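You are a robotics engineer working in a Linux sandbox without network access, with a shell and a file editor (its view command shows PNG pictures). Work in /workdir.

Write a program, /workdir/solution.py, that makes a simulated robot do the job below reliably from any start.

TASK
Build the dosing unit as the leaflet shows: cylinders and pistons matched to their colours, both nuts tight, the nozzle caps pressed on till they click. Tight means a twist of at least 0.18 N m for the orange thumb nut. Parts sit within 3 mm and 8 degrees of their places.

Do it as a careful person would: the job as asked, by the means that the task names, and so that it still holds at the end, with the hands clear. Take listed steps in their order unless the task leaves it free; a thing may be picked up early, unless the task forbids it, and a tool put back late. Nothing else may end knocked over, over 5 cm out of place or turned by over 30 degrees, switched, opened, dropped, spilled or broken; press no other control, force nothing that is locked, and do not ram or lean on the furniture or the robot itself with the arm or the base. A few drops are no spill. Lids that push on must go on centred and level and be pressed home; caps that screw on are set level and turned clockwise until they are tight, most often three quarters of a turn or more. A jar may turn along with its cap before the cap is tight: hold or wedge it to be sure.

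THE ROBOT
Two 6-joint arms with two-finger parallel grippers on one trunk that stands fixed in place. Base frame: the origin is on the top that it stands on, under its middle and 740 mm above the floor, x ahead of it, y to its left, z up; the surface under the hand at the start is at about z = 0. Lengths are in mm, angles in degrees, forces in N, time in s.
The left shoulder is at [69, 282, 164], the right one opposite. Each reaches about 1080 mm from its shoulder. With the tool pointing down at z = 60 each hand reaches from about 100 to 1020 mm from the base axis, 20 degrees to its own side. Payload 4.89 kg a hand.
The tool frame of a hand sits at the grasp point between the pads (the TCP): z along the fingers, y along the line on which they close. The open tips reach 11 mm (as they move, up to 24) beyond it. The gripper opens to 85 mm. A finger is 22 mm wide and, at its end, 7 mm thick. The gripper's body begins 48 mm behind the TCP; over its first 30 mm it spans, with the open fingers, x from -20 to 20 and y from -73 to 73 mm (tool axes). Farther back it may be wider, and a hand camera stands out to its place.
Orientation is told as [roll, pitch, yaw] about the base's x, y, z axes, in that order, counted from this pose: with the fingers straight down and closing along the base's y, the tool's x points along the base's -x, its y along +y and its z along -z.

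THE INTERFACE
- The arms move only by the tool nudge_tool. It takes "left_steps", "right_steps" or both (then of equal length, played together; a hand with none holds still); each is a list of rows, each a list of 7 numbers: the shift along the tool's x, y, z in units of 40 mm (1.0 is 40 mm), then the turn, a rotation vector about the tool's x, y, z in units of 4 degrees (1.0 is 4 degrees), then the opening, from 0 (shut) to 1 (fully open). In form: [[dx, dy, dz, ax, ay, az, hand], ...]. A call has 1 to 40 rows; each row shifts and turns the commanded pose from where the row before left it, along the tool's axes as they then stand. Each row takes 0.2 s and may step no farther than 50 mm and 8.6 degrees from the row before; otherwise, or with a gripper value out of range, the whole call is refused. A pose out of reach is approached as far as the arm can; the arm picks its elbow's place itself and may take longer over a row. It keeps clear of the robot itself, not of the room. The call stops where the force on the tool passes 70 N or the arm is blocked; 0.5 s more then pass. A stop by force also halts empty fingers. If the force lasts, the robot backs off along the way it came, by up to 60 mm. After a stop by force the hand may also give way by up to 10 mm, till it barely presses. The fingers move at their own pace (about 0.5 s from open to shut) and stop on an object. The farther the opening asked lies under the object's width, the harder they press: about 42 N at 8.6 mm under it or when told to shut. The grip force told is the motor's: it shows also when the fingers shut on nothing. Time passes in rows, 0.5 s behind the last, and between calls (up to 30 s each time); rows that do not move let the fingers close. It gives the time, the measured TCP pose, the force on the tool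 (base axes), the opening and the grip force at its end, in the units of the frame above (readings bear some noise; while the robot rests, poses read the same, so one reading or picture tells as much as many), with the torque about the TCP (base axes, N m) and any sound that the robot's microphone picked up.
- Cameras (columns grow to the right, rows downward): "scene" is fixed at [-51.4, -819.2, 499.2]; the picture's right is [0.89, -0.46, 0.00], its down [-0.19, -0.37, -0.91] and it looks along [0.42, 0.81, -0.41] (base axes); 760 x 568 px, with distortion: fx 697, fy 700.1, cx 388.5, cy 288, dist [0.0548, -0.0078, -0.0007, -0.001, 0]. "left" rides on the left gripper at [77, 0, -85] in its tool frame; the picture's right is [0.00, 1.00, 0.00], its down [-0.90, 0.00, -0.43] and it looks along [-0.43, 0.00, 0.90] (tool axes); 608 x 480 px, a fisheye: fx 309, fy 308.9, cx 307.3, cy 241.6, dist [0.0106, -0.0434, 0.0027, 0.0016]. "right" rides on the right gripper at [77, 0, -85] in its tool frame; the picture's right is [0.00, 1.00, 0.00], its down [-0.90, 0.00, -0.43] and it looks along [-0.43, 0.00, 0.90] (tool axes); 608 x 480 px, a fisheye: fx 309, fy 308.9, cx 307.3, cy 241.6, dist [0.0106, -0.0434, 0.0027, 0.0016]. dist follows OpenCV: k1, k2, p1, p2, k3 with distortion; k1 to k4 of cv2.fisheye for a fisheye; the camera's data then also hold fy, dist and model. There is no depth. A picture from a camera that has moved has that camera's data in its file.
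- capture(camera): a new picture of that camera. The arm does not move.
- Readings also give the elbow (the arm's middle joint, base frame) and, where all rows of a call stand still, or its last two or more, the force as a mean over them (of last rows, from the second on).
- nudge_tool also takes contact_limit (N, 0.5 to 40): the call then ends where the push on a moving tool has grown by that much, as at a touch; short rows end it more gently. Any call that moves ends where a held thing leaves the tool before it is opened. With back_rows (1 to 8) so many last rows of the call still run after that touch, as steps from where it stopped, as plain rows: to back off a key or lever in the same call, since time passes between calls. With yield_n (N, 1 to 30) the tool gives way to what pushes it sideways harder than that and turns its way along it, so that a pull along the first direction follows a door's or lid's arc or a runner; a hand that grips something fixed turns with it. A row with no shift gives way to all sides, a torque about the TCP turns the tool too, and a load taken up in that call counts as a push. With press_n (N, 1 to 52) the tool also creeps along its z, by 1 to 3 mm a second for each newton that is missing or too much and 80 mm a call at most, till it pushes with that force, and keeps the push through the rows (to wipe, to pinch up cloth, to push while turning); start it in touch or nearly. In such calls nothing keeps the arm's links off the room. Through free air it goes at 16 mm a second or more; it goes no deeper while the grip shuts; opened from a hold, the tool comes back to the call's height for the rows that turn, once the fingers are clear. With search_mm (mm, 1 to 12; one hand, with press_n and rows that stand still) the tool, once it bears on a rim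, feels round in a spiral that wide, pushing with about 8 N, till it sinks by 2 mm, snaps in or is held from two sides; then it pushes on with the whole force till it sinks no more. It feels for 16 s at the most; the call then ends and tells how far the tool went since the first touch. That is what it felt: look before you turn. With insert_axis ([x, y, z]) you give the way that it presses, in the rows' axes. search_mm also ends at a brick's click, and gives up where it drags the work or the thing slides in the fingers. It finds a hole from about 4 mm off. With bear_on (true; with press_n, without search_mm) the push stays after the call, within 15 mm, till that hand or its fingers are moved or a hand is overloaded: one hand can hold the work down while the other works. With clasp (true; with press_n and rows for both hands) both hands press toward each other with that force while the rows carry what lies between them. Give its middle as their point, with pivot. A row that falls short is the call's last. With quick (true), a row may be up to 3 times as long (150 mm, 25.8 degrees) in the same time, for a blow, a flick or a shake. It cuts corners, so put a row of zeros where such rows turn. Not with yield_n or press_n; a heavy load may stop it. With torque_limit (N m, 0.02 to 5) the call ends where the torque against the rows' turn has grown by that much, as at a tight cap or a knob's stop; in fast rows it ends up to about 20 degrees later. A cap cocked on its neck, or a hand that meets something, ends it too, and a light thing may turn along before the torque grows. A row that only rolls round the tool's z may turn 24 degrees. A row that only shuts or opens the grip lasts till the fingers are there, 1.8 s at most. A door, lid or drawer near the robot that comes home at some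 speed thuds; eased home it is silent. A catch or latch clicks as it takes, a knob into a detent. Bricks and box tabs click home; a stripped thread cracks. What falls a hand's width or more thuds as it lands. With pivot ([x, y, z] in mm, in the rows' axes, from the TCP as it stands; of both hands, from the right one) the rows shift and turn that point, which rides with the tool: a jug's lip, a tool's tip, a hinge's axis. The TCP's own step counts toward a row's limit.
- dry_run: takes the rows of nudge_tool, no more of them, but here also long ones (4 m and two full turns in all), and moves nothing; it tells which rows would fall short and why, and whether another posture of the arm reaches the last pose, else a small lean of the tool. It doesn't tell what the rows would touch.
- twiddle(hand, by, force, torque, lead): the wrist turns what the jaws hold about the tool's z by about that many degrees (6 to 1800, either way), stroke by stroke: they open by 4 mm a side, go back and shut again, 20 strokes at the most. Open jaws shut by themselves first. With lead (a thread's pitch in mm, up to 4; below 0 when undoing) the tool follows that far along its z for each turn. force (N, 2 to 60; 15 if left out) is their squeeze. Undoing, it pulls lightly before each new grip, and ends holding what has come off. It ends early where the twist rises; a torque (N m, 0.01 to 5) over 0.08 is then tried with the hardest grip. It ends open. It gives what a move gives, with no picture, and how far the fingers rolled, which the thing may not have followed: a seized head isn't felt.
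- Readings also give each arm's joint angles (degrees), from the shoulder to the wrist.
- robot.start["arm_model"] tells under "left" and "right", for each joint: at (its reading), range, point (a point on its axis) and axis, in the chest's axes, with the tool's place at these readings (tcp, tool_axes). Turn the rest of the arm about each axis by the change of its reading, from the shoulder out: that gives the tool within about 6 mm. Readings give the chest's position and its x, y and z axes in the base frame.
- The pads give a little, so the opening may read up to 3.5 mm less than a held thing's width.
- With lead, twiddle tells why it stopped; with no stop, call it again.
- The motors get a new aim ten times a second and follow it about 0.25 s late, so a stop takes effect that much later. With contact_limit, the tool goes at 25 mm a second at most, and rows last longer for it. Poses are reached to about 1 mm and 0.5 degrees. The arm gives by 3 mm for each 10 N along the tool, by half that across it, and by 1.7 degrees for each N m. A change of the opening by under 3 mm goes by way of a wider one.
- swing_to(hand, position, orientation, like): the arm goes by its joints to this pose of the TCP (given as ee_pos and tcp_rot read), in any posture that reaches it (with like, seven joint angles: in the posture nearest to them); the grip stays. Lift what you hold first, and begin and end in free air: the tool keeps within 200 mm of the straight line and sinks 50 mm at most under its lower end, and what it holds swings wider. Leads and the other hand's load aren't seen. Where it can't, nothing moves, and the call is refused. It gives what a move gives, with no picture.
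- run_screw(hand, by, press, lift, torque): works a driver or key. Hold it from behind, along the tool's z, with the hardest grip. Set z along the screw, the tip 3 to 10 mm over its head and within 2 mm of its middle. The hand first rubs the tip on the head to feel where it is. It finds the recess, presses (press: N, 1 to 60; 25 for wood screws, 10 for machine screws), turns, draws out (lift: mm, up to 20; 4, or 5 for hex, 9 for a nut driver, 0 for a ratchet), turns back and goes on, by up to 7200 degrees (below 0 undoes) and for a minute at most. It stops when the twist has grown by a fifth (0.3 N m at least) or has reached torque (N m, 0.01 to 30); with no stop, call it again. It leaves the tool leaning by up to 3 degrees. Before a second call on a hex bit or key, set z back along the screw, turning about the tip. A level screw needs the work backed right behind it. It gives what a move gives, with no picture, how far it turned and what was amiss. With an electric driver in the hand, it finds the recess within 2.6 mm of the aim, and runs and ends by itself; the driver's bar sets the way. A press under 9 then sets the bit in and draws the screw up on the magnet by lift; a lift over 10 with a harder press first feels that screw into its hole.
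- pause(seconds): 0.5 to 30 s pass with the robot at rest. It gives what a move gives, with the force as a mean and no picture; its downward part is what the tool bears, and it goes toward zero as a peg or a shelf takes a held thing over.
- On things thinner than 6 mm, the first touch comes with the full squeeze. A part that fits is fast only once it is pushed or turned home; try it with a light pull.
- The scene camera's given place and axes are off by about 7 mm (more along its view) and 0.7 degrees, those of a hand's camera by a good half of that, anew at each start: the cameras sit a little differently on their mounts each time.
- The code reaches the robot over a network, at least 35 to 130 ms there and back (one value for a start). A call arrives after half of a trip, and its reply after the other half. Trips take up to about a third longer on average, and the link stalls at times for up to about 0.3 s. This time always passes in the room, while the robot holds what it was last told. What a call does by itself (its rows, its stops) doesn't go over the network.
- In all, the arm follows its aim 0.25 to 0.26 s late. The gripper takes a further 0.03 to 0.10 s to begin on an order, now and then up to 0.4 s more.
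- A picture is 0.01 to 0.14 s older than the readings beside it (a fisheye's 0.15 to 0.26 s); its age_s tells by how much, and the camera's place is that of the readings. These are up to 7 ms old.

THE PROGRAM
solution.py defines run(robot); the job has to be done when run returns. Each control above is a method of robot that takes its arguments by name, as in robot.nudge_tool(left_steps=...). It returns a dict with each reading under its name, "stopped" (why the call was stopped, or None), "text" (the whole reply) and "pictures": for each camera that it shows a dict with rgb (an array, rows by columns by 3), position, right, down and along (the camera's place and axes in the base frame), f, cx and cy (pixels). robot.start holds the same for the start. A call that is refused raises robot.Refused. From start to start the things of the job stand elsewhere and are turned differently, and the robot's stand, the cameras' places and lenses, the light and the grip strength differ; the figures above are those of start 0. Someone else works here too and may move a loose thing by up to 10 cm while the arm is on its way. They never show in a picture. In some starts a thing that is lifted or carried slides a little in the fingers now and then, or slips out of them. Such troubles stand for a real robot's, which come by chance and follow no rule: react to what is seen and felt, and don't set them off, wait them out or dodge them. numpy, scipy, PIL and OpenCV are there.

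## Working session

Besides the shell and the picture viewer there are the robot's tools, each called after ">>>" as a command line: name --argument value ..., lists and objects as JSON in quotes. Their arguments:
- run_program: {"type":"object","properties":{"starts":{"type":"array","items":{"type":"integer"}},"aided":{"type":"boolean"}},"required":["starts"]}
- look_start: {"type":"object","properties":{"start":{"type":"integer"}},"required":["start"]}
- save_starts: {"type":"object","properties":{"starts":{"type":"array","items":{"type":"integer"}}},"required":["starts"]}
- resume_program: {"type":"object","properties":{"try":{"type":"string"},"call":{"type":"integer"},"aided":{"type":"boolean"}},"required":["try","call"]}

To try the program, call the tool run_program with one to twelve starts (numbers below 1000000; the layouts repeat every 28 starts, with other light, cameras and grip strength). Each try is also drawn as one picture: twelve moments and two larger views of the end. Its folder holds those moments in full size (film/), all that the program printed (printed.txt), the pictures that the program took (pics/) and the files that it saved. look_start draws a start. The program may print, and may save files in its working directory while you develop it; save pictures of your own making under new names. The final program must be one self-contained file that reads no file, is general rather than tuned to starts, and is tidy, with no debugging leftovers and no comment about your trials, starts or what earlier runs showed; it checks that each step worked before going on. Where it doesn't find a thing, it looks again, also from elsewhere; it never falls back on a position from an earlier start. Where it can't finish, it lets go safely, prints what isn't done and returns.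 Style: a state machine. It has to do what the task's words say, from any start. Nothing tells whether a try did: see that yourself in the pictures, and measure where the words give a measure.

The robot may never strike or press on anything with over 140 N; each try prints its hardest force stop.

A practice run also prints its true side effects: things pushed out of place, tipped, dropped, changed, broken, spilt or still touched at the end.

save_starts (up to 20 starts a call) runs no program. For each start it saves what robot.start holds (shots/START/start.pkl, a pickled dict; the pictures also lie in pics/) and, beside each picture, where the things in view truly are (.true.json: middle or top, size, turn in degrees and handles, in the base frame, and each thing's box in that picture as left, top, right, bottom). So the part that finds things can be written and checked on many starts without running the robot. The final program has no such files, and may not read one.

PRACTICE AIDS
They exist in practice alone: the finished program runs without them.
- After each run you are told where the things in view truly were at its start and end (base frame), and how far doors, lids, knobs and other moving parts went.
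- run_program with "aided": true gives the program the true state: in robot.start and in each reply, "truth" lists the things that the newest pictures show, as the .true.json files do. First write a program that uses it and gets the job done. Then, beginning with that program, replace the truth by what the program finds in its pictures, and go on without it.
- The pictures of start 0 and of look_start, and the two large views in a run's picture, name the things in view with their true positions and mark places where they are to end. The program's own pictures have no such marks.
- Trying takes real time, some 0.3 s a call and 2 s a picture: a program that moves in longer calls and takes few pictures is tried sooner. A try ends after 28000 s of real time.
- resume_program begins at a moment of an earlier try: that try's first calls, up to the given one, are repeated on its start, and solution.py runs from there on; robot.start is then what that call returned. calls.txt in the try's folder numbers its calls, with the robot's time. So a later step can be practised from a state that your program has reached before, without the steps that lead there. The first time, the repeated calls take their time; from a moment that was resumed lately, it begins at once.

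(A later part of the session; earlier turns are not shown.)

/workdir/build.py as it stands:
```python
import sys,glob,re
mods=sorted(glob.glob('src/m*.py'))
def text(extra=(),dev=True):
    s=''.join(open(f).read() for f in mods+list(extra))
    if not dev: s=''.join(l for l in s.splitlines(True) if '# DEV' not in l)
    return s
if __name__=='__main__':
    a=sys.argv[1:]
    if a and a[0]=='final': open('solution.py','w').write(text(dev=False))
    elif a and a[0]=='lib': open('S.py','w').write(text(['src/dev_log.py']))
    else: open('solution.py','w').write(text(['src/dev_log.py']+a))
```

```bash
cd /workdir && cat src/m8_job.py
```

```text
# ---------------------------------------------------------------- the job

OUTLOOKS = [((330, -370, 330), 0), ((470, -340, 330), 0), ((470, -110, 330), 0), ((290, -90, 330), 0),
            ((210, -150, 330), -120)]  # of the right hand: place and yaw
RING_LOOKS = [((0, 0, 240), -90, 0), ((0, 0, 150), -90, 0), ((-10, 0, 140), 0, 0), ((0, 0, 150), 90, 0),
              ((-80, 0, 190), 0, 30), ((-80, 0, 330), 0, 0)]  # from the middle ring: place, yaw and tilt
SECOND_LOOKS = [np.array(shift) for shift in ((0.0, 0, 0), (-35, 30, 10), (25, -35, 20))]
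NUDGES = [(0, 0), (0, 0), (2.5, 0), (-2.5, 0), (0, 2), (0, -2), (4.5, 0), (-4.5, 0)]  # along the pads and across them
MOST_TRIES, MOST_DARING = 10, 3.0
NUT_TWIST, THREAD_PITCH = 0.3, 1.0


def mirrored(side, frame):
    return MIRROR[side] @ frame @ MIRROR[side]


def centred(grip, hold):
    """A part's frame in the tool's, once the closing fingers have drawn it square between them."""
    square = rotation(np.degrees(np.cross(grip[:3, :3] @ hold.axes[:, 1], Y))) @ grip[:3, :3]
    return pose(carry(grip, hold.point) * [1, 0, 1] - square @ hold.point, square)


def probing(travel):
    """Depths for a way down that is slow at its start and its end."""
    depths = [0.0]
    while depths[-1] < travel:
        depths.append(min(travel, depths[-1] + (3 if 10 < depths[-1] < travel - 7 else 1.2)))
    return depths[1:] + [travel]


class Job:
    """The state machine: each state is a method that gives the next state, and the last gives None."""

    def __init__(self, robot):
        readings = dict(robot.start)
        self.arms = {side: Arm(robot, side, readings) for side in SIDES}
        self.world = self.plan = None
        self.grip = None  # the frame of the held part in the tool's
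        self.source = None  # where the held part was taken from
        self.hunches = []  # (part, place): where a missing part was last seen, or half seen
        self.examined = []  # places that have had a close look
        self.tours = collections.Counter()  # how often the table was searched for each shape

    def run(self):
        ways_out = {self.survey: self.finish, self.recover: self.finish, self.let_go: self.finish, self.finish: None}
        state = self.survey
        while state:
            try:
                state = state()
            except (Setback, ValueError, IndexError) as setback:  # the latter two come of pictures that make no sense
                print(f'{state.__name__}: {setback}')
                state = ways_out.get(state, self.recover)

    # ------------------------------------------------------------ what several states share

    @property
    def arm(self):
        return self.arms[self.plan.side]

    @property
    def part(self):
        return self.plan.part

    @property
    def step(self):
        """The parts that are left of the leaflet's present step; but first those that have to make room for it."""
        loose = self.world.loose
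        in_the_way = [part for part in loose if part.cramped and part.tries < MOST_TRIES // 2]
        return in_the_way or [part for part in loose if part.shape is loose[0].shape]

    @property
    def live_hunches(self):
        """The hunches that may lead to a missing part of the present step."""
        kinds = [(part.shape, part.colour) for part in self.step if part.frame is None]
        return [hunch for hunch in self.hunches if (hunch[0].shape, hunch[0].colour) in kinds]

    @property
    def pick_pose(self):
        return grip_pose(self.part.frame @ self.plan.turn, self.plan.hold)

    @property
    def height(self):
        """How far the held part is above its target."""
        return (self.arm.tool @ self.grip)[2, 3] - self.plan.target.frame[2, 3]

    @property
    def holding(self):
        return self.grip is not None and self.arm.opening == 0 and abs(self.arm.gap - self.plan.hold.width) < 3

    @property
    def bound_for_seat(self):
        return norm(self.plan.target.frame[:3, 3] - self.part.seat[:3, 3]) < 1

    def room(self, arm, without=None):
        other = self.arms[SIDES[arm.side]]
        return Room(arm.side, self.world.solids(without), solve_joints(other.side, other.tool, slack=180))

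    def travel(self, arm, goal, load=None):
        """Takes an arm to a tool pose, clear of all that is known; tells whether there was a way."""
        spheres = None if load is None else carry_spheres(self.grip, load.shape.spheres)
        gaps = [arm.gap, arm.opening * FULL_GAP] if load is None else [arm.gap]
        stations = self.room(arm, load).route(arm.aim, goal, gaps, spheres)
        if stations:
            arm.sweep(stations)
        return bool(stations)

    def make_way(self, side, park=PARKS[0]):
        """Parks the arm that is not on this side."""
        other = self.arms[SIDES[side]]
        goal = tool_pose(other.side, park)
        if apart(other.tool, goal)[0] > 10 and not self.travel(other, goal):
            raise Setback(f'the {other.side} arm has no free way to its resting place')

    def look_from(self, side, goals):
        """A list with the view from the first of some tool poses that an arm can get to; empty if there is none."""
        arm, room = self.arms[side], Room(side, self.world.solids(), PARKS[0])
        for goal in goals:
            if room.clearance(goal, FULL_GAP) > 10:
                self.make_way(side)
                arm.opening = 1.0
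                if self.travel(arm, goal):
                    return [arm.look()]
        return []

    def look_round(self, place):
        """Close views of a place from a few sides."""
        views, point = [], place + 10 * Z
        for side in sorted(SIDES, key=lambda side: arm_distance(side, place)):
            for yaw in (-90, 90, 0, 135, -135):
                goals = [pointing_down(place * [1, 1, 0] + ahead * heading(yaw) + Z * height, yaw)
                         for height in (130, 200, 280) for ahead in (45, -10, -70)]
                if len(views) < 3:
                    views += self.look_from(side, [goal for goal in goals
                                                   if not self.world.screens.hide(point, (goal @ CAMERA_MOUNT)[:3, 3])])
        return views

    def hover(self):
        """Brings the hand over the place where it is to grip."""
        self.make_way(self.plan.side, self.plan.park)
        self.arm.opening = self.plan.pick_gap / FULL_GAP
        if not self.travel(self.arm, shifted(self.pick_pose, Z * HOVER)):
            raise Setback(f'the {self.arm.side} arm has no free way to the {self.part}')

    def check_hold(self):
        """Makes sure that the part is still held, and notes how far it has slid between the fingers.

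        One picture tells that well only if the part has hung the same way up since it was gripped.
        """
        if not self.holding:
            raise Setback(f'the {self.part} has slipped out of the fingers')
        view = self.arm.look()
        frame = view.tool @ self.grip
        first_down = -frame[:3, :3] @ self.source[2, :3]
        ways = unit(np.linspace(first_down, -Z, 1 + int(angle_between(first_down, -Z) / 18)))
        slide = sight_slide(self.part, frame, ways, view, self.world.known(self.part))
        if slide is not None:
            self.grip = inverse(view.tool) @ shifted(frame, slide)
            if len(ways) > 1 and self.bound_for_seat and len(self.part.failures) < 2:
                raise Setback(f'the {self.part} has shifted in the fingers')

    def take_stock(self, views, wanted, enough=CLEAR_MATCH):
        """Gives a frame to each of some missing parts that the views show, and notes what they only hint at."""
        world, leads = self.world, {}
        for part in sorted(wanted, key=lambda part: part.shape is NOZZLE):
            kind = part.shape, part.colour
            if kind not in leads:
                leads[kind] = search_bar(views, world) if part.shape is BAR else search(*kind, views, world)
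            alike = [other for other in world.parts if other.colour == part.colour or not part.painted]
            taken = Solids(TRUNK + [solid for other in alike for solid in other.solids])
            for mark, frame in leads[kind]:
                key = carry(frame, Z * part.shape.key_height)
                if taken.distances(key[None]).min() < 0.6 * part.shape.radius:
                    continue
                log('   lead', part, round(mark, 2), key, frame[:3, 2])  # DEV
                if mark > enough:
                    world.put(part, frame)
                    part.doubtful = mark < CLEAR_MATCH
                    break
                known = self.examined + [place for _, place in self.hunches]
                if mark > FAINT_MATCH and all(norm(key - place) > 40 for place in known):
                    self.hunches.append((part, key))

    def lose(self, part, place):
        part.frame = None
        self.hunches.insert(0, (part, place * [1, 1, 0] + Z * self.world.floor_at(place)))

    def judge_seat(self, part, views):
        """Notes whether the views show a part home in its seat, or part of the way in."""
        height = sight_in_seat(part, views, self.world)
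        if height is not None:
            part.frame = shifted(part.seat, Z * max(0, height))
            part.seated = height < 2.5 and (part.fast or part.shape not in (NUT, CAP))
            if part.seated:
                self.world.fix(part.solids)
        return height is not None

    # ------------------------------------------------------------ the states

    def survey(self):
        """Looks the table over with both hands, finds the base and calibrates the cameras on its rings."""
        for arm in self.arms.values():
            arm.rise(400 - arm.tool[2, 3])
            arm.swing(tool_pose(arm.side, PARKS[0]))
        views = []
        for arm in self.arms.values():
            own, found = [], None
            for shift in SECOND_LOOKS:
                own += [arm.look_from(mirrored(arm.side, pointing_down(place + shift, yaw))) for place, yaw in OUTLOOKS]
                rings = [numbers for numbers, _ in filter(None, map(find_rings, own))]
                if rings:
                    centre = pose(np.median(rings, axis=0)[:3])
                    for place, yaw, tilt in RING_LOOKS:
                        look = pose(place + shift / 3, rotation(Z * yaw) @ rotation(-Y * tilt) @ TOOL_DOWN)
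                        own.append(arm.look_from(centre @ mirrored(arm.side, look)))
                    found = calibrate(arm.eye, own)
                if found:
                    break
            arm.swing(tool_pose(arm.side, PARKS[0]))
            if not found:
                raise Setback('the base with its three rings was not found')
            views += own
        for view in views:
            view.update()
        world = self.world = World(found[0], views)
        world.parts = parts_of_unit(*found)
        self.take_stock(views, world.parts)
        for part in world.parts:
            if part.shape is BAR and part.frame is not None and part.frame[2, 3] > BAR_REST / 2:
                world.fix(rest_solids(part.frame))
        world.add_strangers()
        for part, place in list(self.hunches):
            if part.frame is None and world.is_cramped(place):
                self.take_stock(self.look_round(place), [part])
        return self.choose

    def choose(self):
        """Picks a part of the leaflet's present step, and plans how to move it."""
        self.plan = None
        if not self.step or any(part.tries >= MOST_TRIES for part in self.step):
            return self.finish
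        known = [part for part in self.step if part.frame is not None]
        if self.live_hunches or (not known and self.tours[self.step[0].shape] < len(SECOND_LOOKS)):
            return self.find
        if not known:
            print(f'the {self.step[0]} was not found')
            return self.finish
        self.plan = make_plan(self.world, known)
        if self.plan is None:
            print(f'no grip was found for the {known[0]}')
            part = known[0]
            part.tries, part.daring, part.bumps = part.tries + 1, min(part.daring + 1, MOST_DARING), []
            self.lose(part, part.key)
            return self.choose
        self.part.tries += 1
        return self.approach

    def find(self):
        """Looks for the step's missing parts: closely where there is a hunch, else all over the table."""
        wanted = [part for part in self.step if part.frame is None]
        if self.live_hunches:
            hunch = self.live_hunches[0]
            self.hunches = [other for other in self.hunches if other is not hunch]
            self.examined.append(hunch[1])
            views = self.look_round(hunch[1])
        else:
            shift = SECOND_LOOKS[-1 - self.tours[wanted[0].shape] % len(SECOND_LOOKS)]
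            self.tours[wanted[0].shape] += 1
            self.examined = []
            views = [view for side in SIDES for place, yaw in OUTLOOKS
                     for view in self.look_from(side, [mirrored(side, pointing_down(place + shift, yaw))])]
        for part in wanted:
            near = witnesses(views, carry(part.seat, Z * part.shape.length), self.world.screens, most=3)
            if part.near_seat and near:
                self.judge_seat(part, near)
        last_resort = len(views) <= 3 and self.tours[wanted[0].shape] > 0
        wanted = [part for part in wanted if part.frame is None]
        self.take_stock(views, wanted, GOOD_MATCH if last_resort else CLEAR_MATCH)
        return self.choose

    def approach(self):
        """Brings the hand over the part, and makes sure that it lies as it was thought to."""
        arm, part, plan, planned = self.arm, self.part, self.plan, self.pick_pose
        self.hover()
        if norm(part.frame[:2, 3] - part.seat[:2, 3]) < 1:
            return self.grasp
        views = witnesses([arm.look()], part.summit, self.world.screens)
        if not views:
            views = witnesses(self.look_round(part.key), part.summit, self.world.screens)
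            self.hover()
        if views and not recheck(part, views, self.world):
            print(f'the {part} is not where it was seen')
            self.lose(part, part.key)
            self.take_stock(views, [part], SURE_MATCH)
            return self.choose
        shift, turn = apart(planned, self.pick_pose)
        if turn > 15 or shift > 15 or self.room(arm, part).shaft(self.pick_pose, plan.pick_gap) < LEAST_CLEARANCE / 2:
            return self.choose
        return self.grasp

    def grasp(self):
        """Lowers the fingers round the part and shuts them."""
        arm, part, plan, goal = self.arm, self.part, self.plan, self.pick_pose
        above = shifted(goal, Z * (HOVER - 15))
        arm.line_to(above)
        arm.settle(above, 1.2)
        if arm.feel_down(np.linspace(0, HOVER - 15, 10)[1:], 5) and arm.tool[2, 3] > goal[2, 3] + 2:
            tips = [pose((0, side * (arm.gap / 2 + 3.5), finger_reach(arm.gap))) for side in (1, -1)]
            part.bumps += [box(arm.tool @ tip, (-8, -3, -3), (8, 3, 3)) for tip in tips]
            raise Setback(f'the fingers met something on their way down to the {part}')
        arm.settle(goal, 1.3)
        arm.open_to(0)
        if abs(arm.gap - plan.hold.width) > 3:
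            raise Setback(f'the fingers shut to {arm.gap:.0f} mm instead of holding the {part}')
        self.grip = centred(inverse(arm.tool) @ part.frame @ plan.turn, plan.hold)
        self.source, part.fast = arm.tool @ self.grip, False
        arm.look()  # DEV
        return self.insert if norm(self.source[:2, 3] - plan.target.frame[:2, 3]) < 3 else self.transfer

    def transfer(self):
        """Carries the part over its target."""
        arm, target = self.arm, self.plan.target
        arm.rise(HOVER)
        over = shifted(target.frame, Z * (target.mouth + 25 - target.frame[2, 3])) @ inverse(self.grip)
        if not self.travel(arm, over, self.part):
            raise Setback(f'there is no free way to carry the {self.part}')
        self.check_hold()
        return self.insert

    def insert(self):
        """Lowers the part into its place; where it meets a rim, tries again a little to the side."""
        arm, part, plan, target = self.arm, self.part, self.plan, self.plan.target
        entry = target.mouth + 3 - target.frame[2, 3]
        enough = plan.lift + (SEATS[part.shape].play if self.bound_for_seat else 2.5)
        part.near_seat |= self.bound_for_seat
        above = self.height > entry
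        if above and arm.feel_down(np.linspace(0, self.height - entry, 7)[1:], 5):
            if self.bound_for_seat:
                raise Setback(f'the {part} met something above its place')
            return self.release
        for number, (along, aside) in enumerate(NUDGES):
            if number or above:
                nudge = aside * arm.tool[:3, 1] + along * np.cross(arm.tool[:3, 1], Z)
                over = shifted(target.frame, nudge * [1, 1, 0] + Z * entry)
                arm.settle(over @ inverse(self.grip), 0.9, self.grip[:3, 3])
            pressed = arm.feel_down(probing(self.height - (plan.lift or -6)), target.push)
            log('insert', part, 'nudge', along, aside, 'height', round(self.height, 1), 'lift', plan.lift, 'off', (arm.tool @ self.grip)[:2, 3] - target.frame[:2, 3], arm.heard)  # DEV
            snapped = 'snap' in arm.heard
            part.fast = part.shape is CAP and (snapped or (pressed and not above))  # a cap that is home clicks no more
            if not self.holding or not (snapped or self.height < enough):
                self.check_hold()
            if snapped or self.height < enough or not self.bound_for_seat:
                return self.tighten if self.bound_for_seat and part.shape is NUT else self.release
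            arm.rise(entry - self.height)
        raise Setback(f'the {part} does not go into its place')

    def tighten(self):
        """Runs the nut down its stud till the twist rises."""
        arm, home = self.arm, self.plan.target.frame @ inverse(self.grip)
        for _ in range(6):
            stopped = arm.call('twiddle', hand=arm.side, by=1800, force=15, torque=NUT_TWIST, lead=THREAD_PITCH)
            arm.opening = arm.gap / FULL_GAP
            if stopped:
                break
            arm.line_to(pose(home[:3, 3] + Z * max(1.5, self.height), arm.tool[:3, :3]))
        if not stopped or 'torque asked' not in stopped:
            raise Setback(f'the nut did not get tight: {stopped or "it keeps turning"}')
        self.part.fast = True
        return self.release

    def release(self):
        """Lets go, draws back and looks whether the part stays where it belongs."""
        arm, part, plan = self.arm, self.part, self.plan
        arm.open_to(plan.place_gap)
        self.grip, part.frame, part.bumps, part.daring = None, plan.target.frame, [], 0.0
        part.cramped &= self.world.is_cramped(part.key)
        arm.rise(HOVER)
        view = arm.look()
        if not self.bound_for_seat:
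            if not recheck(part, [view], self.world):
                self.lose(part, part.key)
                self.take_stock([view], [part], SURE_MATCH)
        elif not self.judge_seat(part, [view]) or not part.seated:
            place = part.key
            if not self.judge_seat(part, self.look_round(place)):
                print(f'the {part} did not stay in its place')
                self.lose(part, place)
        return self.choose

    def recover(self):
        """After a setback: takes a part that is still held back to where it came from."""
        if self.plan is None:
            self.step[0].tries += 2
            return self.choose
        plan = self.plan
        self.arm.look()  # DEV
        self.part.failures.append((plan.side, self.arm.tool))
        if self.holding and norm(self.source[:2, 3] - plan.target.frame[:2, 3]) > 3:
            back = Target(self.source, self.source[2, 3], 0, 4)
            self.plan = plan._replace(target=back, lift=0, place_gap=plan.pick_gap)
            return self.transfer
        return self.let_go

    def let_go(self):
        """Opens the hand, draws it back, and notes that the part has to be looked for."""
        arm, part = self.arm, self.part
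        place = part.key if self.grip is None and part.frame is not None else arm.tool[:3, 3]
        if self.holding:
            arm.feel_down(np.arange(4, arm.tool[2, 3], 4.0), 4)
        arm.open_to(self.plan.pick_gap)
        self.grip = None
        self.lose(part, place)
        arm.rise(HOVER)
        return self.choose

    def finish(self):
        """Takes both hands away and tells what is not done."""
        for side in SIDES if self.world else ():
            try:
                self.make_way(side)
            except Setback as setback:
                print(setback)
        left = [str(part) for part in self.world.loose] if self.world else ['all parts']
        print('Not done: ' + ', '.join(left) if left else 'The dosing unit is built.')
        return None


def run(robot):
    Job(robot).run()
```

```bash
cd /workdir && python3 build.py final && wc solution.py && cat src/m5_world.py src/m6_arm.py
```

```text
  2165  13471 107285 solution.py


# ---------------------------------------------------------------- what stands on the table

ORIGIN = np.eye(4)
TRUNK = [pillar(ORIGIN, 0, 0, 0, 52, 50), box(ORIGIN, (-36, -36, 40), (36, 36, 86)),
         box(ORIGIN, (-125, -28, 76), (71, 28, 102)), pillar(pose((-5, 0, 90), rotation(-Y * 14)), 0, 0, 0, 900, 24),
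         *(pillar(ORIGIN, ARM_FOOT[0], y, 0, top, radius) for y in (ARM_FOOT[1], -ARM_FOOT[1])
           for top, radius in ((25, 77), (235, 63)))]
LEAFLET_WIDTH, LEAFLET_HEIGHT, LEAFLET_LEAN = 420.0, 265.0, 28.0


def base_solids(frame):
    """The plate with its tabs and their screws, the rail and the posts."""
    return [box(frame, (-88, -115, 0), (32, 115, PLATE_TOP)), box(frame, (-40, -136.5, 0), (-16, 136.5, 4)),
            *(pillar(frame, -28, y, 0, 7, 4.5) for y in (-127, 127)),
            box(frame, (-78, -96, PLATE_TOP), (-58, 96, RAIL_TOP)),
            *(pillar(frame, 0, y, 0, top, radius) for y in (-POST_Y, POST_Y)
              for top, radius in ((POST_TOP, 7), (STUD_TOP, 3.2)))]


def rest_solids(bar):
    """The rest on which the bar lies at first."""
    return [box(bar, (-6, -80, -12), (6, 80, -6)), *(box(bar, (-23, y - 7, -12), (23, y + 7, 0)) for y in (-75, 75))]


class MatMap:
    """Where the views see the mat past a point: nothing can stand there."""

    STEP = 3.0

    def __init__(self, views):
        self.views = views
        self.xs, self.ys = np.arange(90, 850, self.STEP), np.arange(-760, 620, self.STEP)
        self.cells = lattice(self.xs, self.ys, [0.0]).reshape(len(self.xs), len(self.ys), 3)
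        self.free, self.seen = self.look(self.cells)

    def look(self, points):
        free, seen = np.zeros((2, *points.shape[:-1]), int)
        for view in self.views:
            labels = view.labels_at(points)
            good = (labels != HIDDEN) & (unit(view.origin - points)[..., 2] > 0.5)
            free += good & (labels == MAT)
            seen += good
        return free > seen // 5, seen > 0

    def wall(self):
        """The x at which the table ends."""
        ends = np.where(ndimage.binary_opening(self.free, iterations=2), self.cells[..., 0], 0).max(0)
        return np.percentile(ends[np.abs(self.ys) < 450], 80)

    def leaflet(self, base):
        """The frame at the middle of the leaflet's foot, somewhere behind the base; None if there is none."""
        inside = lattice([5, 15, 40], np.linspace(-205, 205, 22), [0])
        outside = np.r_[lattice([-12, -4], np.linspace(-205, 205, 22), [0]),
                        lattice([5, 20, 40], [-226, -216, 216, 226], [0])]
        best = 0.55, None
        places = carry(base, lattice(np.arange(45, 200, 3.0), np.arange(-150, 151, 6.0), [0]))
        for yaw in np.arange(-15, 15.1, 1.0):
            axes = base[:3, :3] @ rotation(Z * yaw)
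            shares = []
            for points in (outside, inside):
                index = (places[:, None] + points @ axes.T - self.cells[0, 0]) / self.STEP + 0.5
                shares.append(self.free[index[..., 0].astype(int).clip(0, len(self.xs) - 1),
                                        index[..., 1].astype(int).clip(0, len(self.ys) - 1)].mean(1))
            marks = shares[0] - shares[1]
            if marks.max() > best[0]:
                best = marks.max(), pose(places[marks.argmax()], axes)
        return best[1]

    def strangers(self, known):
        """Boxes round whatever else covers the mat, about as high as it is."""
        covered = self.seen & ~self.free
        cells, in_sight = self.cells[covered], False
        for view in self.views:
            ways = cells - view.origin
            good = (view.labels_at(cells) != HIDDEN) & (unit(ways)[:, 2] < -0.5)
            in_sight = in_sight | (good & (known.cast(view.origin, unit(ways)) > norm(ways)))
        covered[covered] = in_sight & (known.nearest(cells + 4 * Z) > 11)
        patches, count = ndimage.label(ndimage.binary_opening(covered, np.ones((4, 4))))
        solids = []
        for number in range(1, count + 1):
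            cells = self.cells[patches == number]
            middle, size, yaw = cv2.minAreaRect(cells[:, :2].astype(np.float32))
            heights = np.arange(20, 290, 5.0)
            sample = cells[::1 + len(cells) // 150]
            filled = 1 - self.look(sample + heights[:, None, None] * Z)[0].mean(1)
            half = np.array(size) / 2 + self.STEP
            top = min(heights[np.argmax(np.r_[filled[:-1] < 0.7, True])], 5 * half.min())
            solids.append(box(level_frame(*middle, 0, yaw), (*-half, 0), (*half, top)))
        return solids


class World:
    """All that is known of the table: the base, the parts, and things to keep clear of."""

    def __init__(self, base, views):
        self.base, self.parts, self.fixtures, self.strangers = base, [], list(TRUNK), []
        self.mat = MatMap(views)
        self.wall = self.mat.wall()
        self.screens = self.props = None  # the fixtures; and those of them that a part may lean on
        self.fix(base_solids(base) + [box(ORIGIN, (self.wall, -2000, 0), (2000, 2000, 2000))])
        leaflet = self.mat.leaflet(base)
        if leaflet is not None:
            half, slope = LEAFLET_WIDTH / 2 + 5, LEAFLET_HEIGHT / np.cos(np.radians(LEAFLET_LEAN))
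            self.fix([box(leaflet @ pose(-X, rotation(Y * LEAFLET_LEAN)), (0, -half, 0), (90, half, slope + 8)),
                      box(leaflet, (15, -half, 0), (260, half, 12))])
        mark, frame = search_slab(RACK, 0, views, self)
        if mark > GOOD_MATCH:
            rack = Part(RACK, DARK, frame)
            refine(rack, witnesses(views, rack.summit, self.screens), self.screens)
            self.fix(rack.solids)

    def fix(self, solids):
        """Notes solids that stay where they are."""
        self.fixtures += solids
        self.screens, self.props = Solids(self.fixtures), Solids(self.fixtures[len(TRUNK):])

    def known(self, without=None):
        return Solids(self.fixtures + [solid for part in self.loose if part is not without for solid in part.solids])

    @property
    def loose(self):
        return [part for part in self.parts if not part.seated]

    def add_strangers(self):
        shadows = [solid for part in self.loose for solid in self.shadow(part)]
        self.strangers = self.mat.strangers(Solids(self.fixtures + shadows))

    @staticmethod
    def shadow(part):
        """A part's solids, with the mat that it may hide."""
        if part.frame is None:
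            return []
        if part.shape is BAR:
            return [box(part.frame, (-20, -BAR.half_length, -15), (20, BAR.half_length, 8))]
        return [pillar(ORIGIN, x, y, 0, z, radius) for x, y, z, radius in carry_spheres(part.frame, part.shape.spheres)]

    def floor_at(self, point):
        """The height of what a part at this place would rest on."""
        return PLATE_TOP if self.props.distances(np.array([[*point[:2], PLATE_TOP - 4]])).min() < -2 else 0.0

    def has_room(self, point):
        """Whether a loose part may lie with its key point here."""
        return point[0] > -90 and abs(point[1]) < 560 and self.screens.nearest(point[None])[0] > 3

    def is_cramped(self, point):
        """Whether the cylinders will leave the fingers no room at this place."""
        row = [solid for part in self.parts if part.shape is CYLINDER for solid in CYLINDER.solids(part.seat)]
        return Solids(row).nearest(point[None])[0] < 30

    def solids(self, without=None):
        """All that a hand has to keep clear of while it deals with some part."""
        others = [solid for part in self.loose for solid in (part.bumps if part is without else part.solids)]
        daring = without.daring if without else 0
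        return [(frame, half - daring, is_round) for frame, half, is_round in self.fixtures + self.strangers + others]

    def put(self, part, frame):
        """Notes where a part has been found; it may have passed for a stranger till now."""
        part.frame, spheres = frame, carry_spheres(frame, part.shape.spheres)
        part.cramped = self.is_cramped(part.key)
        self.strangers = [solid for solid in self.strangers
                          if solid[1][:2].max() > 50 or Solids([solid]).clearance(spheres) > 0]

    def free_spots(self, part):
        """A few places on the mat where there is room to put a part down and take it up again."""
        spots = self.mat.cells[::5, ::5][self.mat.free[::5, ::5]]
        spots = spots[(spots[:, 0] > 180) & (spots[:, 0] < 540) & (np.abs(spots[:, 1]) < 340)]
        room = Solids(self.solids(part)).nearest(spots + 5 * Z)
        merits, chosen = np.minimum(room, 110) - 0.1 * np.abs(spots[:, 1]), []
        while len(chosen) < 3 and room[merits.argmax()] > 45 and merits.max() > 0:
            chosen.append(spots[merits.argmax(), :2])
            merits[norm(spots[:, :2] - chosen[-1]) < 150] = 0
        return chosen


# ---------------------------------------------------------------- moving an arm

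ROW_SHIFT, ROW_TURN, ROWS_PER_CALL, FULL_GAP = 44.0, 8.0, 40, 85.0


class Setback(Exception):
    """A step did not go as it should."""


def between(start, end, share):
    turn = rotation_vector(start[:3, :3].T @ end[:3, :3])
    return pose(start[:3, 3] + share * (end[:3, 3] - start[:3, 3]), start[:3, :3] @ rotation(share * turn))


def apart(first, second):
    """The shift and the turn between two poses."""
    step = inverse(first) @ second
    return norm(step[:3, 3]), norm(rotation_vector(step[:3, :3]))


def paced(way):
    """Poses along way(share), one to a row, that start and end gently."""
    shares = np.linspace(0, 1, 25)
    fine = [way(share) for share in shares]
    rows = np.cumsum([0] + [max(np.divide(apart(*pair), (ROW_SHIFT, ROW_TURN))) + 1e-6 for pair in zip(fine, fine[1:])])
    ramp = np.arange(1, 2 + int(rows[-1] + 4))
    pace = np.minimum(np.minimum(ramp, ramp[::-1]), 4)
    return [way(share) for share in np.interp(np.cumsum(pace) / pace.sum() * rows[-1], rows, shares)]


class Arm:
    """One arm with its gripper and its camera."""

    def __init__(self, robot, side, readings):
        self.robot, self.side, self.readings = robot, side, readings
        self.eye = Eye()
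        self.opening = 1.0
        self.aim = self.tool  # where the last move was to end

    @property
    def tool(self):
        turn = Rotation.from_euler('xyz', self.readings[self.side + '_tcp_rot'], degrees=True)
        return pose(self.readings[self.side + '_ee_pos'], turn.as_matrix() @ TOOL_DOWN)

    @property
    def gap(self):
        return self.readings[self.side + '_finger_gap']

    @property
    def heard(self):
        return str(self.readings.get('heard', ''))

    def call(self, control, **arguments):
        """Uses one of the robot's controls; tells why it was stopped, or None."""
        try:
            reply = getattr(self.robot, control)(**arguments)
        except self.robot.Refused as refusal:
            raise Setback(f'the {self.side} arm refused a move: {refusal}') from refusal
        self.readings.update(reply)
        self.aim = self.tool
        return reply['stopped']

    def play(self, poses, **options):
        """Leads the tool through some poses; tells why it was stopped, or None.

        The joints stick and slip, so each move takes out only half of the error that the last one left.
        """
        steps = [inverse(before) @ after for before, after in zip([between(self.aim, self.tool, 0.5)] + poses, poses)]
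        rows = [np.r_[step[:3, 3] / 40, rotation_vector(step[:3, :3]) / 4, self.opening].tolist() for step in steps]
        for first in range(0, len(rows), ROWS_PER_CALL):
            stopped = self.call('nudge_tool', **{self.side + '_steps': rows[first:first + ROWS_PER_CALL]}, **options)
            if stopped:
                return stopped
        if apart(self.tool, poses[-1])[0] < 4:
            self.aim = poses[-1]
        return None

    def glide(self, poses):
        """Plays poses that lie in free air."""
        stopped = self.play(poses + poses[-1:])
        if stopped or apart(self.tool, poses[-1])[0] > 12:
            raise Setback(f'the {self.side} arm did not get through: {stopped or "it fell short"}')

    def line_to(self, goal):
        start = self.aim
        self.glide(paced(lambda share: between(start, goal, share)))

    def sweep(self, stations):
        """Goes by the joints from one set of joint angles to the next."""
        poses = []
        for start, end in zip(stations, stations[1:]):
            if np.abs(end - start).max() > 0.1:
                poses += paced(lambda share: tool_pose(self.side, start + share * (end - start)))
        if poses:
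            self.glide(poses)

    def rise(self, height):
        """Goes straight up by this much, or as far as the arm can."""
        start = self.aim
        poses = paced(lambda share: shifted(start, Z * share * height))
        stopped = self.play(poses + poses[-1:])
        if stopped:
            raise Setback(f'the {self.side} arm was stopped on its way up: {stopped}')

    def swing(self, goal):
        """Goes by the joints straight to a tool pose, high over the table."""
        stations = [solve_joints(self.side, tool, slack=4) for tool in (self.tool, goal)]
        if any(joints is None for joints in stations):
            raise Setback(f'a pose is out of the {self.side} arm\'s reach')
        self.sweep(stations)

    def settle(self, goal, tolerance, point=np.zeros(3)):
        """Takes out what is left of the error in the tool's pose, judged at a point that rides with it."""
        for _ in range(3):
            if norm(carry(self.tool, point) - carry(goal, point)) < tolerance and apart(self.tool, goal)[1] < tolerance:
                break
            self.glide([goal])

    def feel_down(self, depths, push):
        """Lowers the tool to these depths, one to a row; tells whether something stopped it."""
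        return self.play([shifted(self.aim, -Z * depth) for depth in depths], contact_limit=push) is not None

    def open_to(self, gap):
        self.opening = float(np.clip(gap / FULL_GAP, 0, 1))
        self.play([between(self.aim, self.tool, 0.5)])

    def look(self):
        picture = self.robot.capture(camera=self.side)['pictures'][self.side]
        return View(self.eye, picture, self.tool, self.gap)

    def look_from(self, goal):
        self.swing(goal)
        return self.look()
```

```bash
cd /workdir && cat src/m7_planning.py
```

```text
# ---------------------------------------------------------------- keeping clear

LEAST_CLEARANCE, AMPLE = 1.2, 20.0
HOVER = 50.0  # how far above a grip the hand waits and looks
SIDES = {'left': 'right', 'right': 'left'}  # each with the other
TRUNK_SOLIDS = Solids(TRUNK)
FOOT_GUARDS = np.array([[ARM_FOOT[0], y, 62, 101] for y in (ARM_FOOT[1], -ARM_FOOT[1])])  # no finger is let in here


def sphere_gap(first, second):
    return (norm(first[:, None, :3] - second[None, :, :3]) - first[:, 3, None] - second[:, 3]).min()


def arm_distance(side, place):
    return norm(place - carry(MIRROR[side], ARM_FOOT))


def guarded(fingers, body):
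    """A hand's spheres with the margin that the robot keeps round the fingers."""
    return np.r_[fingers[::5] + [0, 0, 0, 13], body]


def arm_spheres(side, joints):
    hand = guarded(finger_spheres(FULL_GAP), HAND_BODY)
    return np.r_[link_spheres(side, joints), carry_spheres(tool_pose(side, joints), hand)]


class Room:
    """All that one arm has to keep clear of, with the other arm at some joint angles."""

    def __init__(self, side, solids, other_joints):
        self.side, self.solids, self.other = side, Solids(solids), arm_spheres(SIDES[side], other_joints)

    def clearance(self, tool, gap, load=None):
        """How freely the arm stands with its tool here; load is what it holds, as spheres in the tool's frame."""
        joints = solve_joints(self.side, tool)
        if joints is None:
            return -np.inf
        fingers, body = carry_spheres(tool, finger_spheres(round(gap))), carry_spheres(tool, HAND_BODY)
        links = link_spheres(self.side, joints)
        heights = [(spheres[:, 2] - spheres[:, 3]).min() for spheres in (fingers, body, links)]
        least = min(AMPLE, 8 * (heights[0] - 0.7), heights[1] - 10, heights[2] - 15)
        for spheres, reserve in ((fingers, 0), (body, 3), (links[6:], 8)):
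            if least > 0:
                least = min(least, self.solids.clearance(spheres, AMPLE + reserve) - reserve)
        if load is not None:
            load = carry_spheres(tool, load)
            height = (load[:, 2] - load[:, 3]).min()
            least = min(least, height, self.solids.clearance(load), sphere_gap(load, links[:14]))
        return min(least, 3 * self.leeway(fingers, body, links)) if least > 0 or load is not None else least

    def leeway(self, fingers, body, links):
        """How far the arm is from where the robot would stop it to keep clear of itself."""
        hand = guarded(fingers, body)
        return min(TRUNK_SOLIDS.clearance(hand), sphere_gap(fingers, FOOT_GUARDS),
                   sphere_gap(hand, links[:14]) - 13, sphere_gap(hand, links[14:19]) - 25,
                   sphere_gap(links[22:], links[:10]) - 18, sphere_gap(np.r_[hand, links[6:]], self.other) - 26)

    def shaft(self, tool, gap):
        """The least clearance on the way down to a tool pose."""
        least = AMPLE
        for height in (0, 12, 28, HOVER + 10):
            if least > 0:
                least = min(least, self.clearance(shifted(tool, Z * height), gap))
        return least

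    def route(self, start, goal, gaps, load=None):
        """Joint angles by way of which the arm gets freely from one tool pose to another; None if there are none.

        gaps holds the fingers' gap at the start, and the one that they soon go to, if any.
        """
        first, last = (solve_joints(self.side, tool, slack=4) for tool in (start, goal))
        if first is None or last is None:
            return None
        ends = {gap: [(tool[:3, 3], max(-30, self.clearance(tool, gap, load))) for tool in (start, goal)]
                for gap in gaps}

        def is_free(one, other):
            count = 2 + int(np.abs(other - one) @ [0.8, 0.8, 0.6, 0.35, 0.3, 0.15])
            for share in sorted(np.arange(1, count + 1) / count, key=lambda share: (share * 7.3) % 1):
                tool = tool_pose(self.side, one + share * (other - one))
                for gap in gaps if apart(start, tool)[0] < 150 else gaps[-1:]:
                    needed = min(AMPLE - 5, *(room - 1 + 0.1 * norm(tool[:3, 3] - place) for place, room in ends[gap]))
                    if self.clearance(tool, gap, load) < needed:
                        return False
            return True

        def detours():
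            yield []
            for height in (110, 150, 200, 260, 330, 400):
                raised = [solve_joints(self.side, shifted(tool, Z * max(0, height - tool[2, 3])))
                          for tool in (start, goal)]
                if all(joints is not None for joints in raised):
                    yield raised
            random = np.random.default_rng(0)
            for _ in range(150):
                raised = [solve_joints(self.side, shifted(tool, Z * random.uniform(0, 200) + random.normal(0, 25, 3)))
                          for tool in (start, goal)]
                middle = first + random.uniform(0.2, 0.8) * (last - first) + random.normal([0, -10, -10, 0, 0, 0], 20)
                if all(joints is not None for joints in raised):
                    yield [raised[0], middle.clip(JOINT_LOW + 1, JOINT_HIGH - 1), raised[1]]

        for detour in detours():
            stations = [first, *detour, last]
            if all(is_free(*pair) for pair in zip(stations, stations[1:])):
                return stations
        return None


# ---------------------------------------------------------------- choosing a grip

# A hold: the tool's axes and the gripped point in the part's frame, and how far the pads reach past
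# that point. With aside, the point lies that far beside their middle; without, they reach past it downward.
Hold = collections.namedtuple('Hold', 'axes point width depth aside cost')
Seat = collections.namedtuple('Seat', 'mouth home drop push play')
Target = collections.namedtuple('Target', 'frame mouth drop push')
Plan = collections.namedtuple('Plan', 'cost part side park hold turn pick_gap target place_gap lift')

PAD = lattice(np.linspace(-11, 11, 45), [0], np.linspace(-36, 0, 73))


def slant_axes(slant):
    """The axes of a tool that grips across a part's z and comes at this angle to it."""
    return rotation(-Y * slant) @ np.diag([1.0, -1, -1])


def side_holds(height, width, depth, slants=None, cost=0, aside=None):
    """Holds across a round part at this height; each slant is taken with the camera on either side."""
    slants = [0, *range(15, 80, 10), 90, *range(105, 170, 10), 180] if slants is None else slants
    return [Hold(slant_axes(slant), Z * height, width, depth, aside, cost)
            for slant in sorted({*slants, *(-slant for slant in slants if slant < 180)}, key=abs)]


def spread_holds(heights, width, depth, slants, cost=4):
    return [hold for height in heights for hold in side_holds(height, width, depth, slants, cost)]


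def end_holds(height, width, depth):
    """Holds from face to face of a lying part, with this height between the faces."""
    return [Hold(np.transpose([-Y * sign, Z * sign, -X]), Z * height, width, depth, aside, 10)
            for sign in (1, -1) for aside in (0, 5, -5)]


def bar_holds(distances, depth):
    """Holds across the bar at these distances from its middle."""
    return [Hold(rotation(Z * 90) @ slant_axes(slant), np.array([0, y, 4]), 26, depth, None, abs(y) / 8)
            for y in sorted({*distances, *(-y for y in distances)}, key=abs) for slant in (0, 20, -20)]


HOLDS = {CYLINDER: side_holds(47, 29.8, 10) + side_holds(47, 29.8, 6, (45, 55, 65), 4, 0)
         + side_holds(20, 29.8, 10, (125, 135, 145, 180), 2),
         PISTON: side_holds(56, 21.8, 8) + side_holds(55, 21.8, 4.5, (35, 45, 55, 65), 4, 0),
         NUT: side_holds(11.5, 28, 7.5) + side_holds(12, 28, 3, (35, 45, 55), 1, 0),
         CAP: side_holds(8, 16, 5.8), NOZZLE: side_holds(42, 16, 6.3),
         BAR: bar_holds((0, 27, 48), 7)}

# Holds that get a part out of a corner: lengthwise, by an end or a thin stem, or with the fingertips.
RESCUE_HOLDS = {
    CYLINDER: end_holds(27.9, 55.8, 6) + spread_holds((3, 15, 28, 56), 29.8, 6, (0, 60, 90, 120)),
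    PISTON: end_holds(35.2, 70.3, 3) + spread_holds((6, 20, 33), 11.8, 4, (60, 90, 120, 180))
    + spread_holds((44, 67), 21.8, 5, [90]),
    NUT: end_holds(8.9, 17.8, 4) + spread_holds((1, 22), 28, 5, [90]),
    CAP: end_holds(8, 16, 4) + spread_holds((0, 16), 16, 4, [90])
    + side_holds(8, 16, 3, (35, 55, 125, 145), 2, 0),
    NOZZLE: [*side_holds(42, 16, 3.5, (45, 55, 65, 115, 125, 135), 2, 0),
             *side_holds(21, 4, 5.5, [90], 4), *side_holds(18, 4, 5.5, (75, 105), 4),
             *side_holds(14, 4, 5.5, (45, 60, 120, 135), 5), *side_holds(7, 4, 5.5, (75, 90, 105), 7),
             *side_holds(63.5, 7.8, 6.3, (75, 90), 6), *side_holds(65, 7.8, 6.3, [105], 7),
             *spread_holds((29, 33, 37, 52), 16, 6.3, [90], 2), *spread_holds((29, 33, 37, 52), 16, 2.3, [90], 10),
             *end_holds(42, 16, -4.6)],
    BAR: bar_holds((14, 62, 81, 95, 108), 2.5)}

# The height of a part's lower end where it meets its place and when it is home, how far above that it may be let go,
# the hardest push (N) on its way in, and how far short it may seem to stop and yet be in.
SEATS = {CYLINDER: Seat(PLATE_TOP, 12, 4, 15, 5), PISTON: Seat(68, 22, 12, 12, 6),
         BAR: Seat(STUD_TOP, POST_TOP, 0, 18, 2.5), NUT: Seat(STUD_TOP, 95, 0, 8, 7),
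         NOZZLE: Seat(RAIL_TOP, 32, 15, 14, 6), CAP: Seat(91, 82.3, 0, 18, 2.5)}


def turns(shape, step=15.0, rolls=(0,)):
    """The turns of a part's frame that leave the part as it is; the bar may also be rolled a little."""
    if shape is not BAR:
        return [pose(axes=rotation(Z * spin)) for spin in np.arange(0, 360, step)]
    return [pose(Z * shape.key_height, rotation(Z * spin) @ rotation(Y * roll)) @ pose(-Z * shape.key_height)
            for spin in (0, 180) for roll in rolls]


def grip_pose(frame, hold):
    """The tool's pose for a hold on the part in this frame."""
    axes, point = frame[:3, :3] @ hold.axes, carry(frame, hold.point)
    on_pad = np.array([hold.aside or 0, 0, -hold.depth])
    if hold.aside is None:
        heights = PAD @ axes[2]
        misses = np.abs(heights - heights.min() - max(1, min(hold.depth, point[2] - 1.8)))
        on_pad = PAD[misses < misses.min() + 0.6].mean(0)
    return pose(point - axes @ (on_pad + Z * finger_reach(hold.width)), axes)


def lean(axes):
    """A cost for a tool that does not point down; inf if it can't work so."""
    if axes[2, 2] > -0.3 or abs(axes[2, 1]) > 0.3:
        return np.inf
    return (angle_between(axes[:, 2], -Z) / 20) ** 2 + 40 * abs(axes[2, 1])


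def strain(side, tool, failures):
    """A cost for joints near their ends and for a pose like one that has failed; inf if out of reach."""
    joints = solve_joints(side, tool)
    if joints is None:
        return np.inf
    ends = np.minimum(joints - JOINT_LOW, JOINT_HIGH - joints)
    alike = [norm(tool[:2, 3] - failed[:2, 3]) < 25 and apart(tool, failed)[1] < 8
             for arm, failed in failures if arm == side]
    return abs(joints[5]) / 200 + np.maximum(0, 20 - ends).sum() / 10 + 2 * len(alike) + 25 * sum(alike)


def freest(room, options, width, margins, failures, limit):
    """Of some options (cost, tool, ...), the one where open fingers work best, as (cost, gap, tool, ...)."""
    best = None
    options = [(cost + strain(room.side, tool, failures), tool, *rest) for cost, tool, *rest in options if cost < limit]
    options = [(cost + (margins[0] - margin) ** 2 / 2, width + 2 * margin, *rest)
               for cost, *rest in options for margin in margins]
    for cost, gap, tool, *rest in sorted(options, key=lambda option: option[0]):
        if cost + 0.3 > limit:
            break
        clearance = room.shaft(tool, gap)
        cost += max(0, 8 - clearance) ** 2 / 4
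        if clearance > LEAST_CLEARANCE and cost < limit:
            limit, best = cost, (cost, gap, tool, *rest)
    return best


def plan_move(part, source, targets, holds, rooms, limit):
    """The best way to take a part from a frame to one of some targets; None if none costs less than limit.

    rooms holds (cost, park, room) for each arm and each place where the other arm may wait.
    """
    sources = [(turn, source @ turn) for turn in turns(part.shape, 15 if abs(source[2, 2]) > 0.5 else 5, (0, 8, -8))]
    targets = [target._replace(frame=target.frame @ turn) for target in targets for turn in turns(part.shape)]
    options = []
    for hold in holds:
        picks = [(lean(frame[:3, :3] @ hold.axes), turn, frame) for turn, frame in sources]
        places = [(lean(target.frame[:3, :3] @ hold.axes), target) for target in targets]
        least = [min(option[0] for option in group) for group in (picks, places)]
        options += [(cost + hold.cost, least, park, room, hold, picks, places) for cost, park, room in rooms]
    best = None
    for cost, least, park, room, hold, picks, places in sorted(options, key=lambda option: option[0] + sum(option[1])):
        if cost + sum(least) + 1 > limit:
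            break
        picks = [(leaning, grip_pose(frame, hold), turn) for leaning, turn, frame in picks if leaning < limit]
        pick = freest(room, picks, hold.width, (7, 4, 2.5), part.failures, limit - cost - least[1])
        if pick is None:
            continue
        pick_cost, pick_gap, tool, turn = pick
        held = inverse(source @ turn) @ tool
        places = [(leaning + lift / 3, shifted(target.frame @ held, Z * lift), target, lift)
                  for leaning, target in places for lift in np.arange(0, target.drop + 1, 3.0)]
        place = freest(room, places, hold.width, (4, 2.5), part.failures, limit - cost - pick_cost)
        if place is not None:
            place_cost, place_gap, _, target, lift = place
            limit = cost + pick_cost + place_cost
            best = Plan(limit, part, room.side, park, hold, turn, pick_gap, target, place_gap, lift)
    return best


def staging_targets(shape, spot):
    """The ways to put a part down at a spot of the mat."""
    if shape is BAR:
        return [Target(level_frame(*spot, 0, yaw), 0, 0, 4) for yaw in (0, 45, 90, 135)]
    ways = [(turn, shape.lying) for turn in range(0, 360, 90)] + [(0, 90)] * (shape is not NOZZLE)
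    frames = [resting_frame(shape, np.r_[spot, shape.rest_height(slanted(*way))], *way) for way in ways]
    return [Target(frame, frame[2, 3], 9 if shape is CAP else 3 * (frame[2, 2] < 0.5), 4) for frame in frames]


PARKS = [np.array([-36.0, -22, 100, 78, 90, -6]), np.array([-85.0, -15, 93, 78, 90, -6])]
EASY, HARD = 12.0, 35.0  # costs of a plan


def parts_of_unit(base, slots):
    """All parts with their seats, in the leaflet's order."""
    places = ([(shape, colour, 0, slot * PITCH) for shape in (CYLINDER, PISTON) for colour, slot in slots.items()]
              + [(BAR, DARK, 0, 0)] + [(NUT, ORANGE, 0, y) for y in (POST_Y, -POST_Y)]
              + [(*kind, RAIL_X, slot * PITCH) for kind in ((NOZZLE, GREY), (CAP, PURPLE)) for slot in (0, 1, -1)])
    return [Part(shape, colour, seat=base @ pose((x, y, SEATS[shape].home))) for shape, colour, x, y in places]


def make_plan(world, parts):
    """Of some parts, the one that is best brought to its seat next, and how; else one to put down elsewhere first."""
    def move(part, source, targets, limit):
        """The best move to one of some targets, or to the seat if there are none."""
        seat, holds = SEATS[part.shape], HOLDS[part.shape]
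        if targets:
            holds = holds + RESCUE_HOLDS[part.shape] * (source is part.frame or part.shape is NOZZLE)
        elif part.shape is NUT:
            holds = holds[:1]
        rooms = [(6 * number + arm_distance(side, source[:3, 3]) / 200, park, Room(side, world.solids(part), park))
                 for side in SIDES for number, park in enumerate(PARKS)]
        targets = targets or [Target(part.seat, seat.mouth, seat.drop, seat.push)]
        return plan_move(part, source, targets, holds, rooms, limit)

    best = None
    for part in parts:
        ready = part.shape is world.loose[0].shape and (part.shape is BAR or is_steady(part.shape, part.rise))
        if ready and (best is None or best.cost > EASY):
            best = move(part, part.frame, [], best.cost - 2 if best else 2 * HARD) or best
    for part in parts if best is None or best.cost > HARD else ():
        targets = [target for spot in world.free_spots(part) for target in staging_targets(part.shape, spot)]
        nearer = []
        for _ in range(1 if best else 2):  # first the targets that are one move from the seat, then those that are two
            nearer = [target for target in targets if move(part, target.frame, nearer, HARD - 10)]
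            staging = nearer and move(part, part.frame, nearer, best.cost - 20 if best else 3 * HARD)
            if staging:
                return staging
    return best
```

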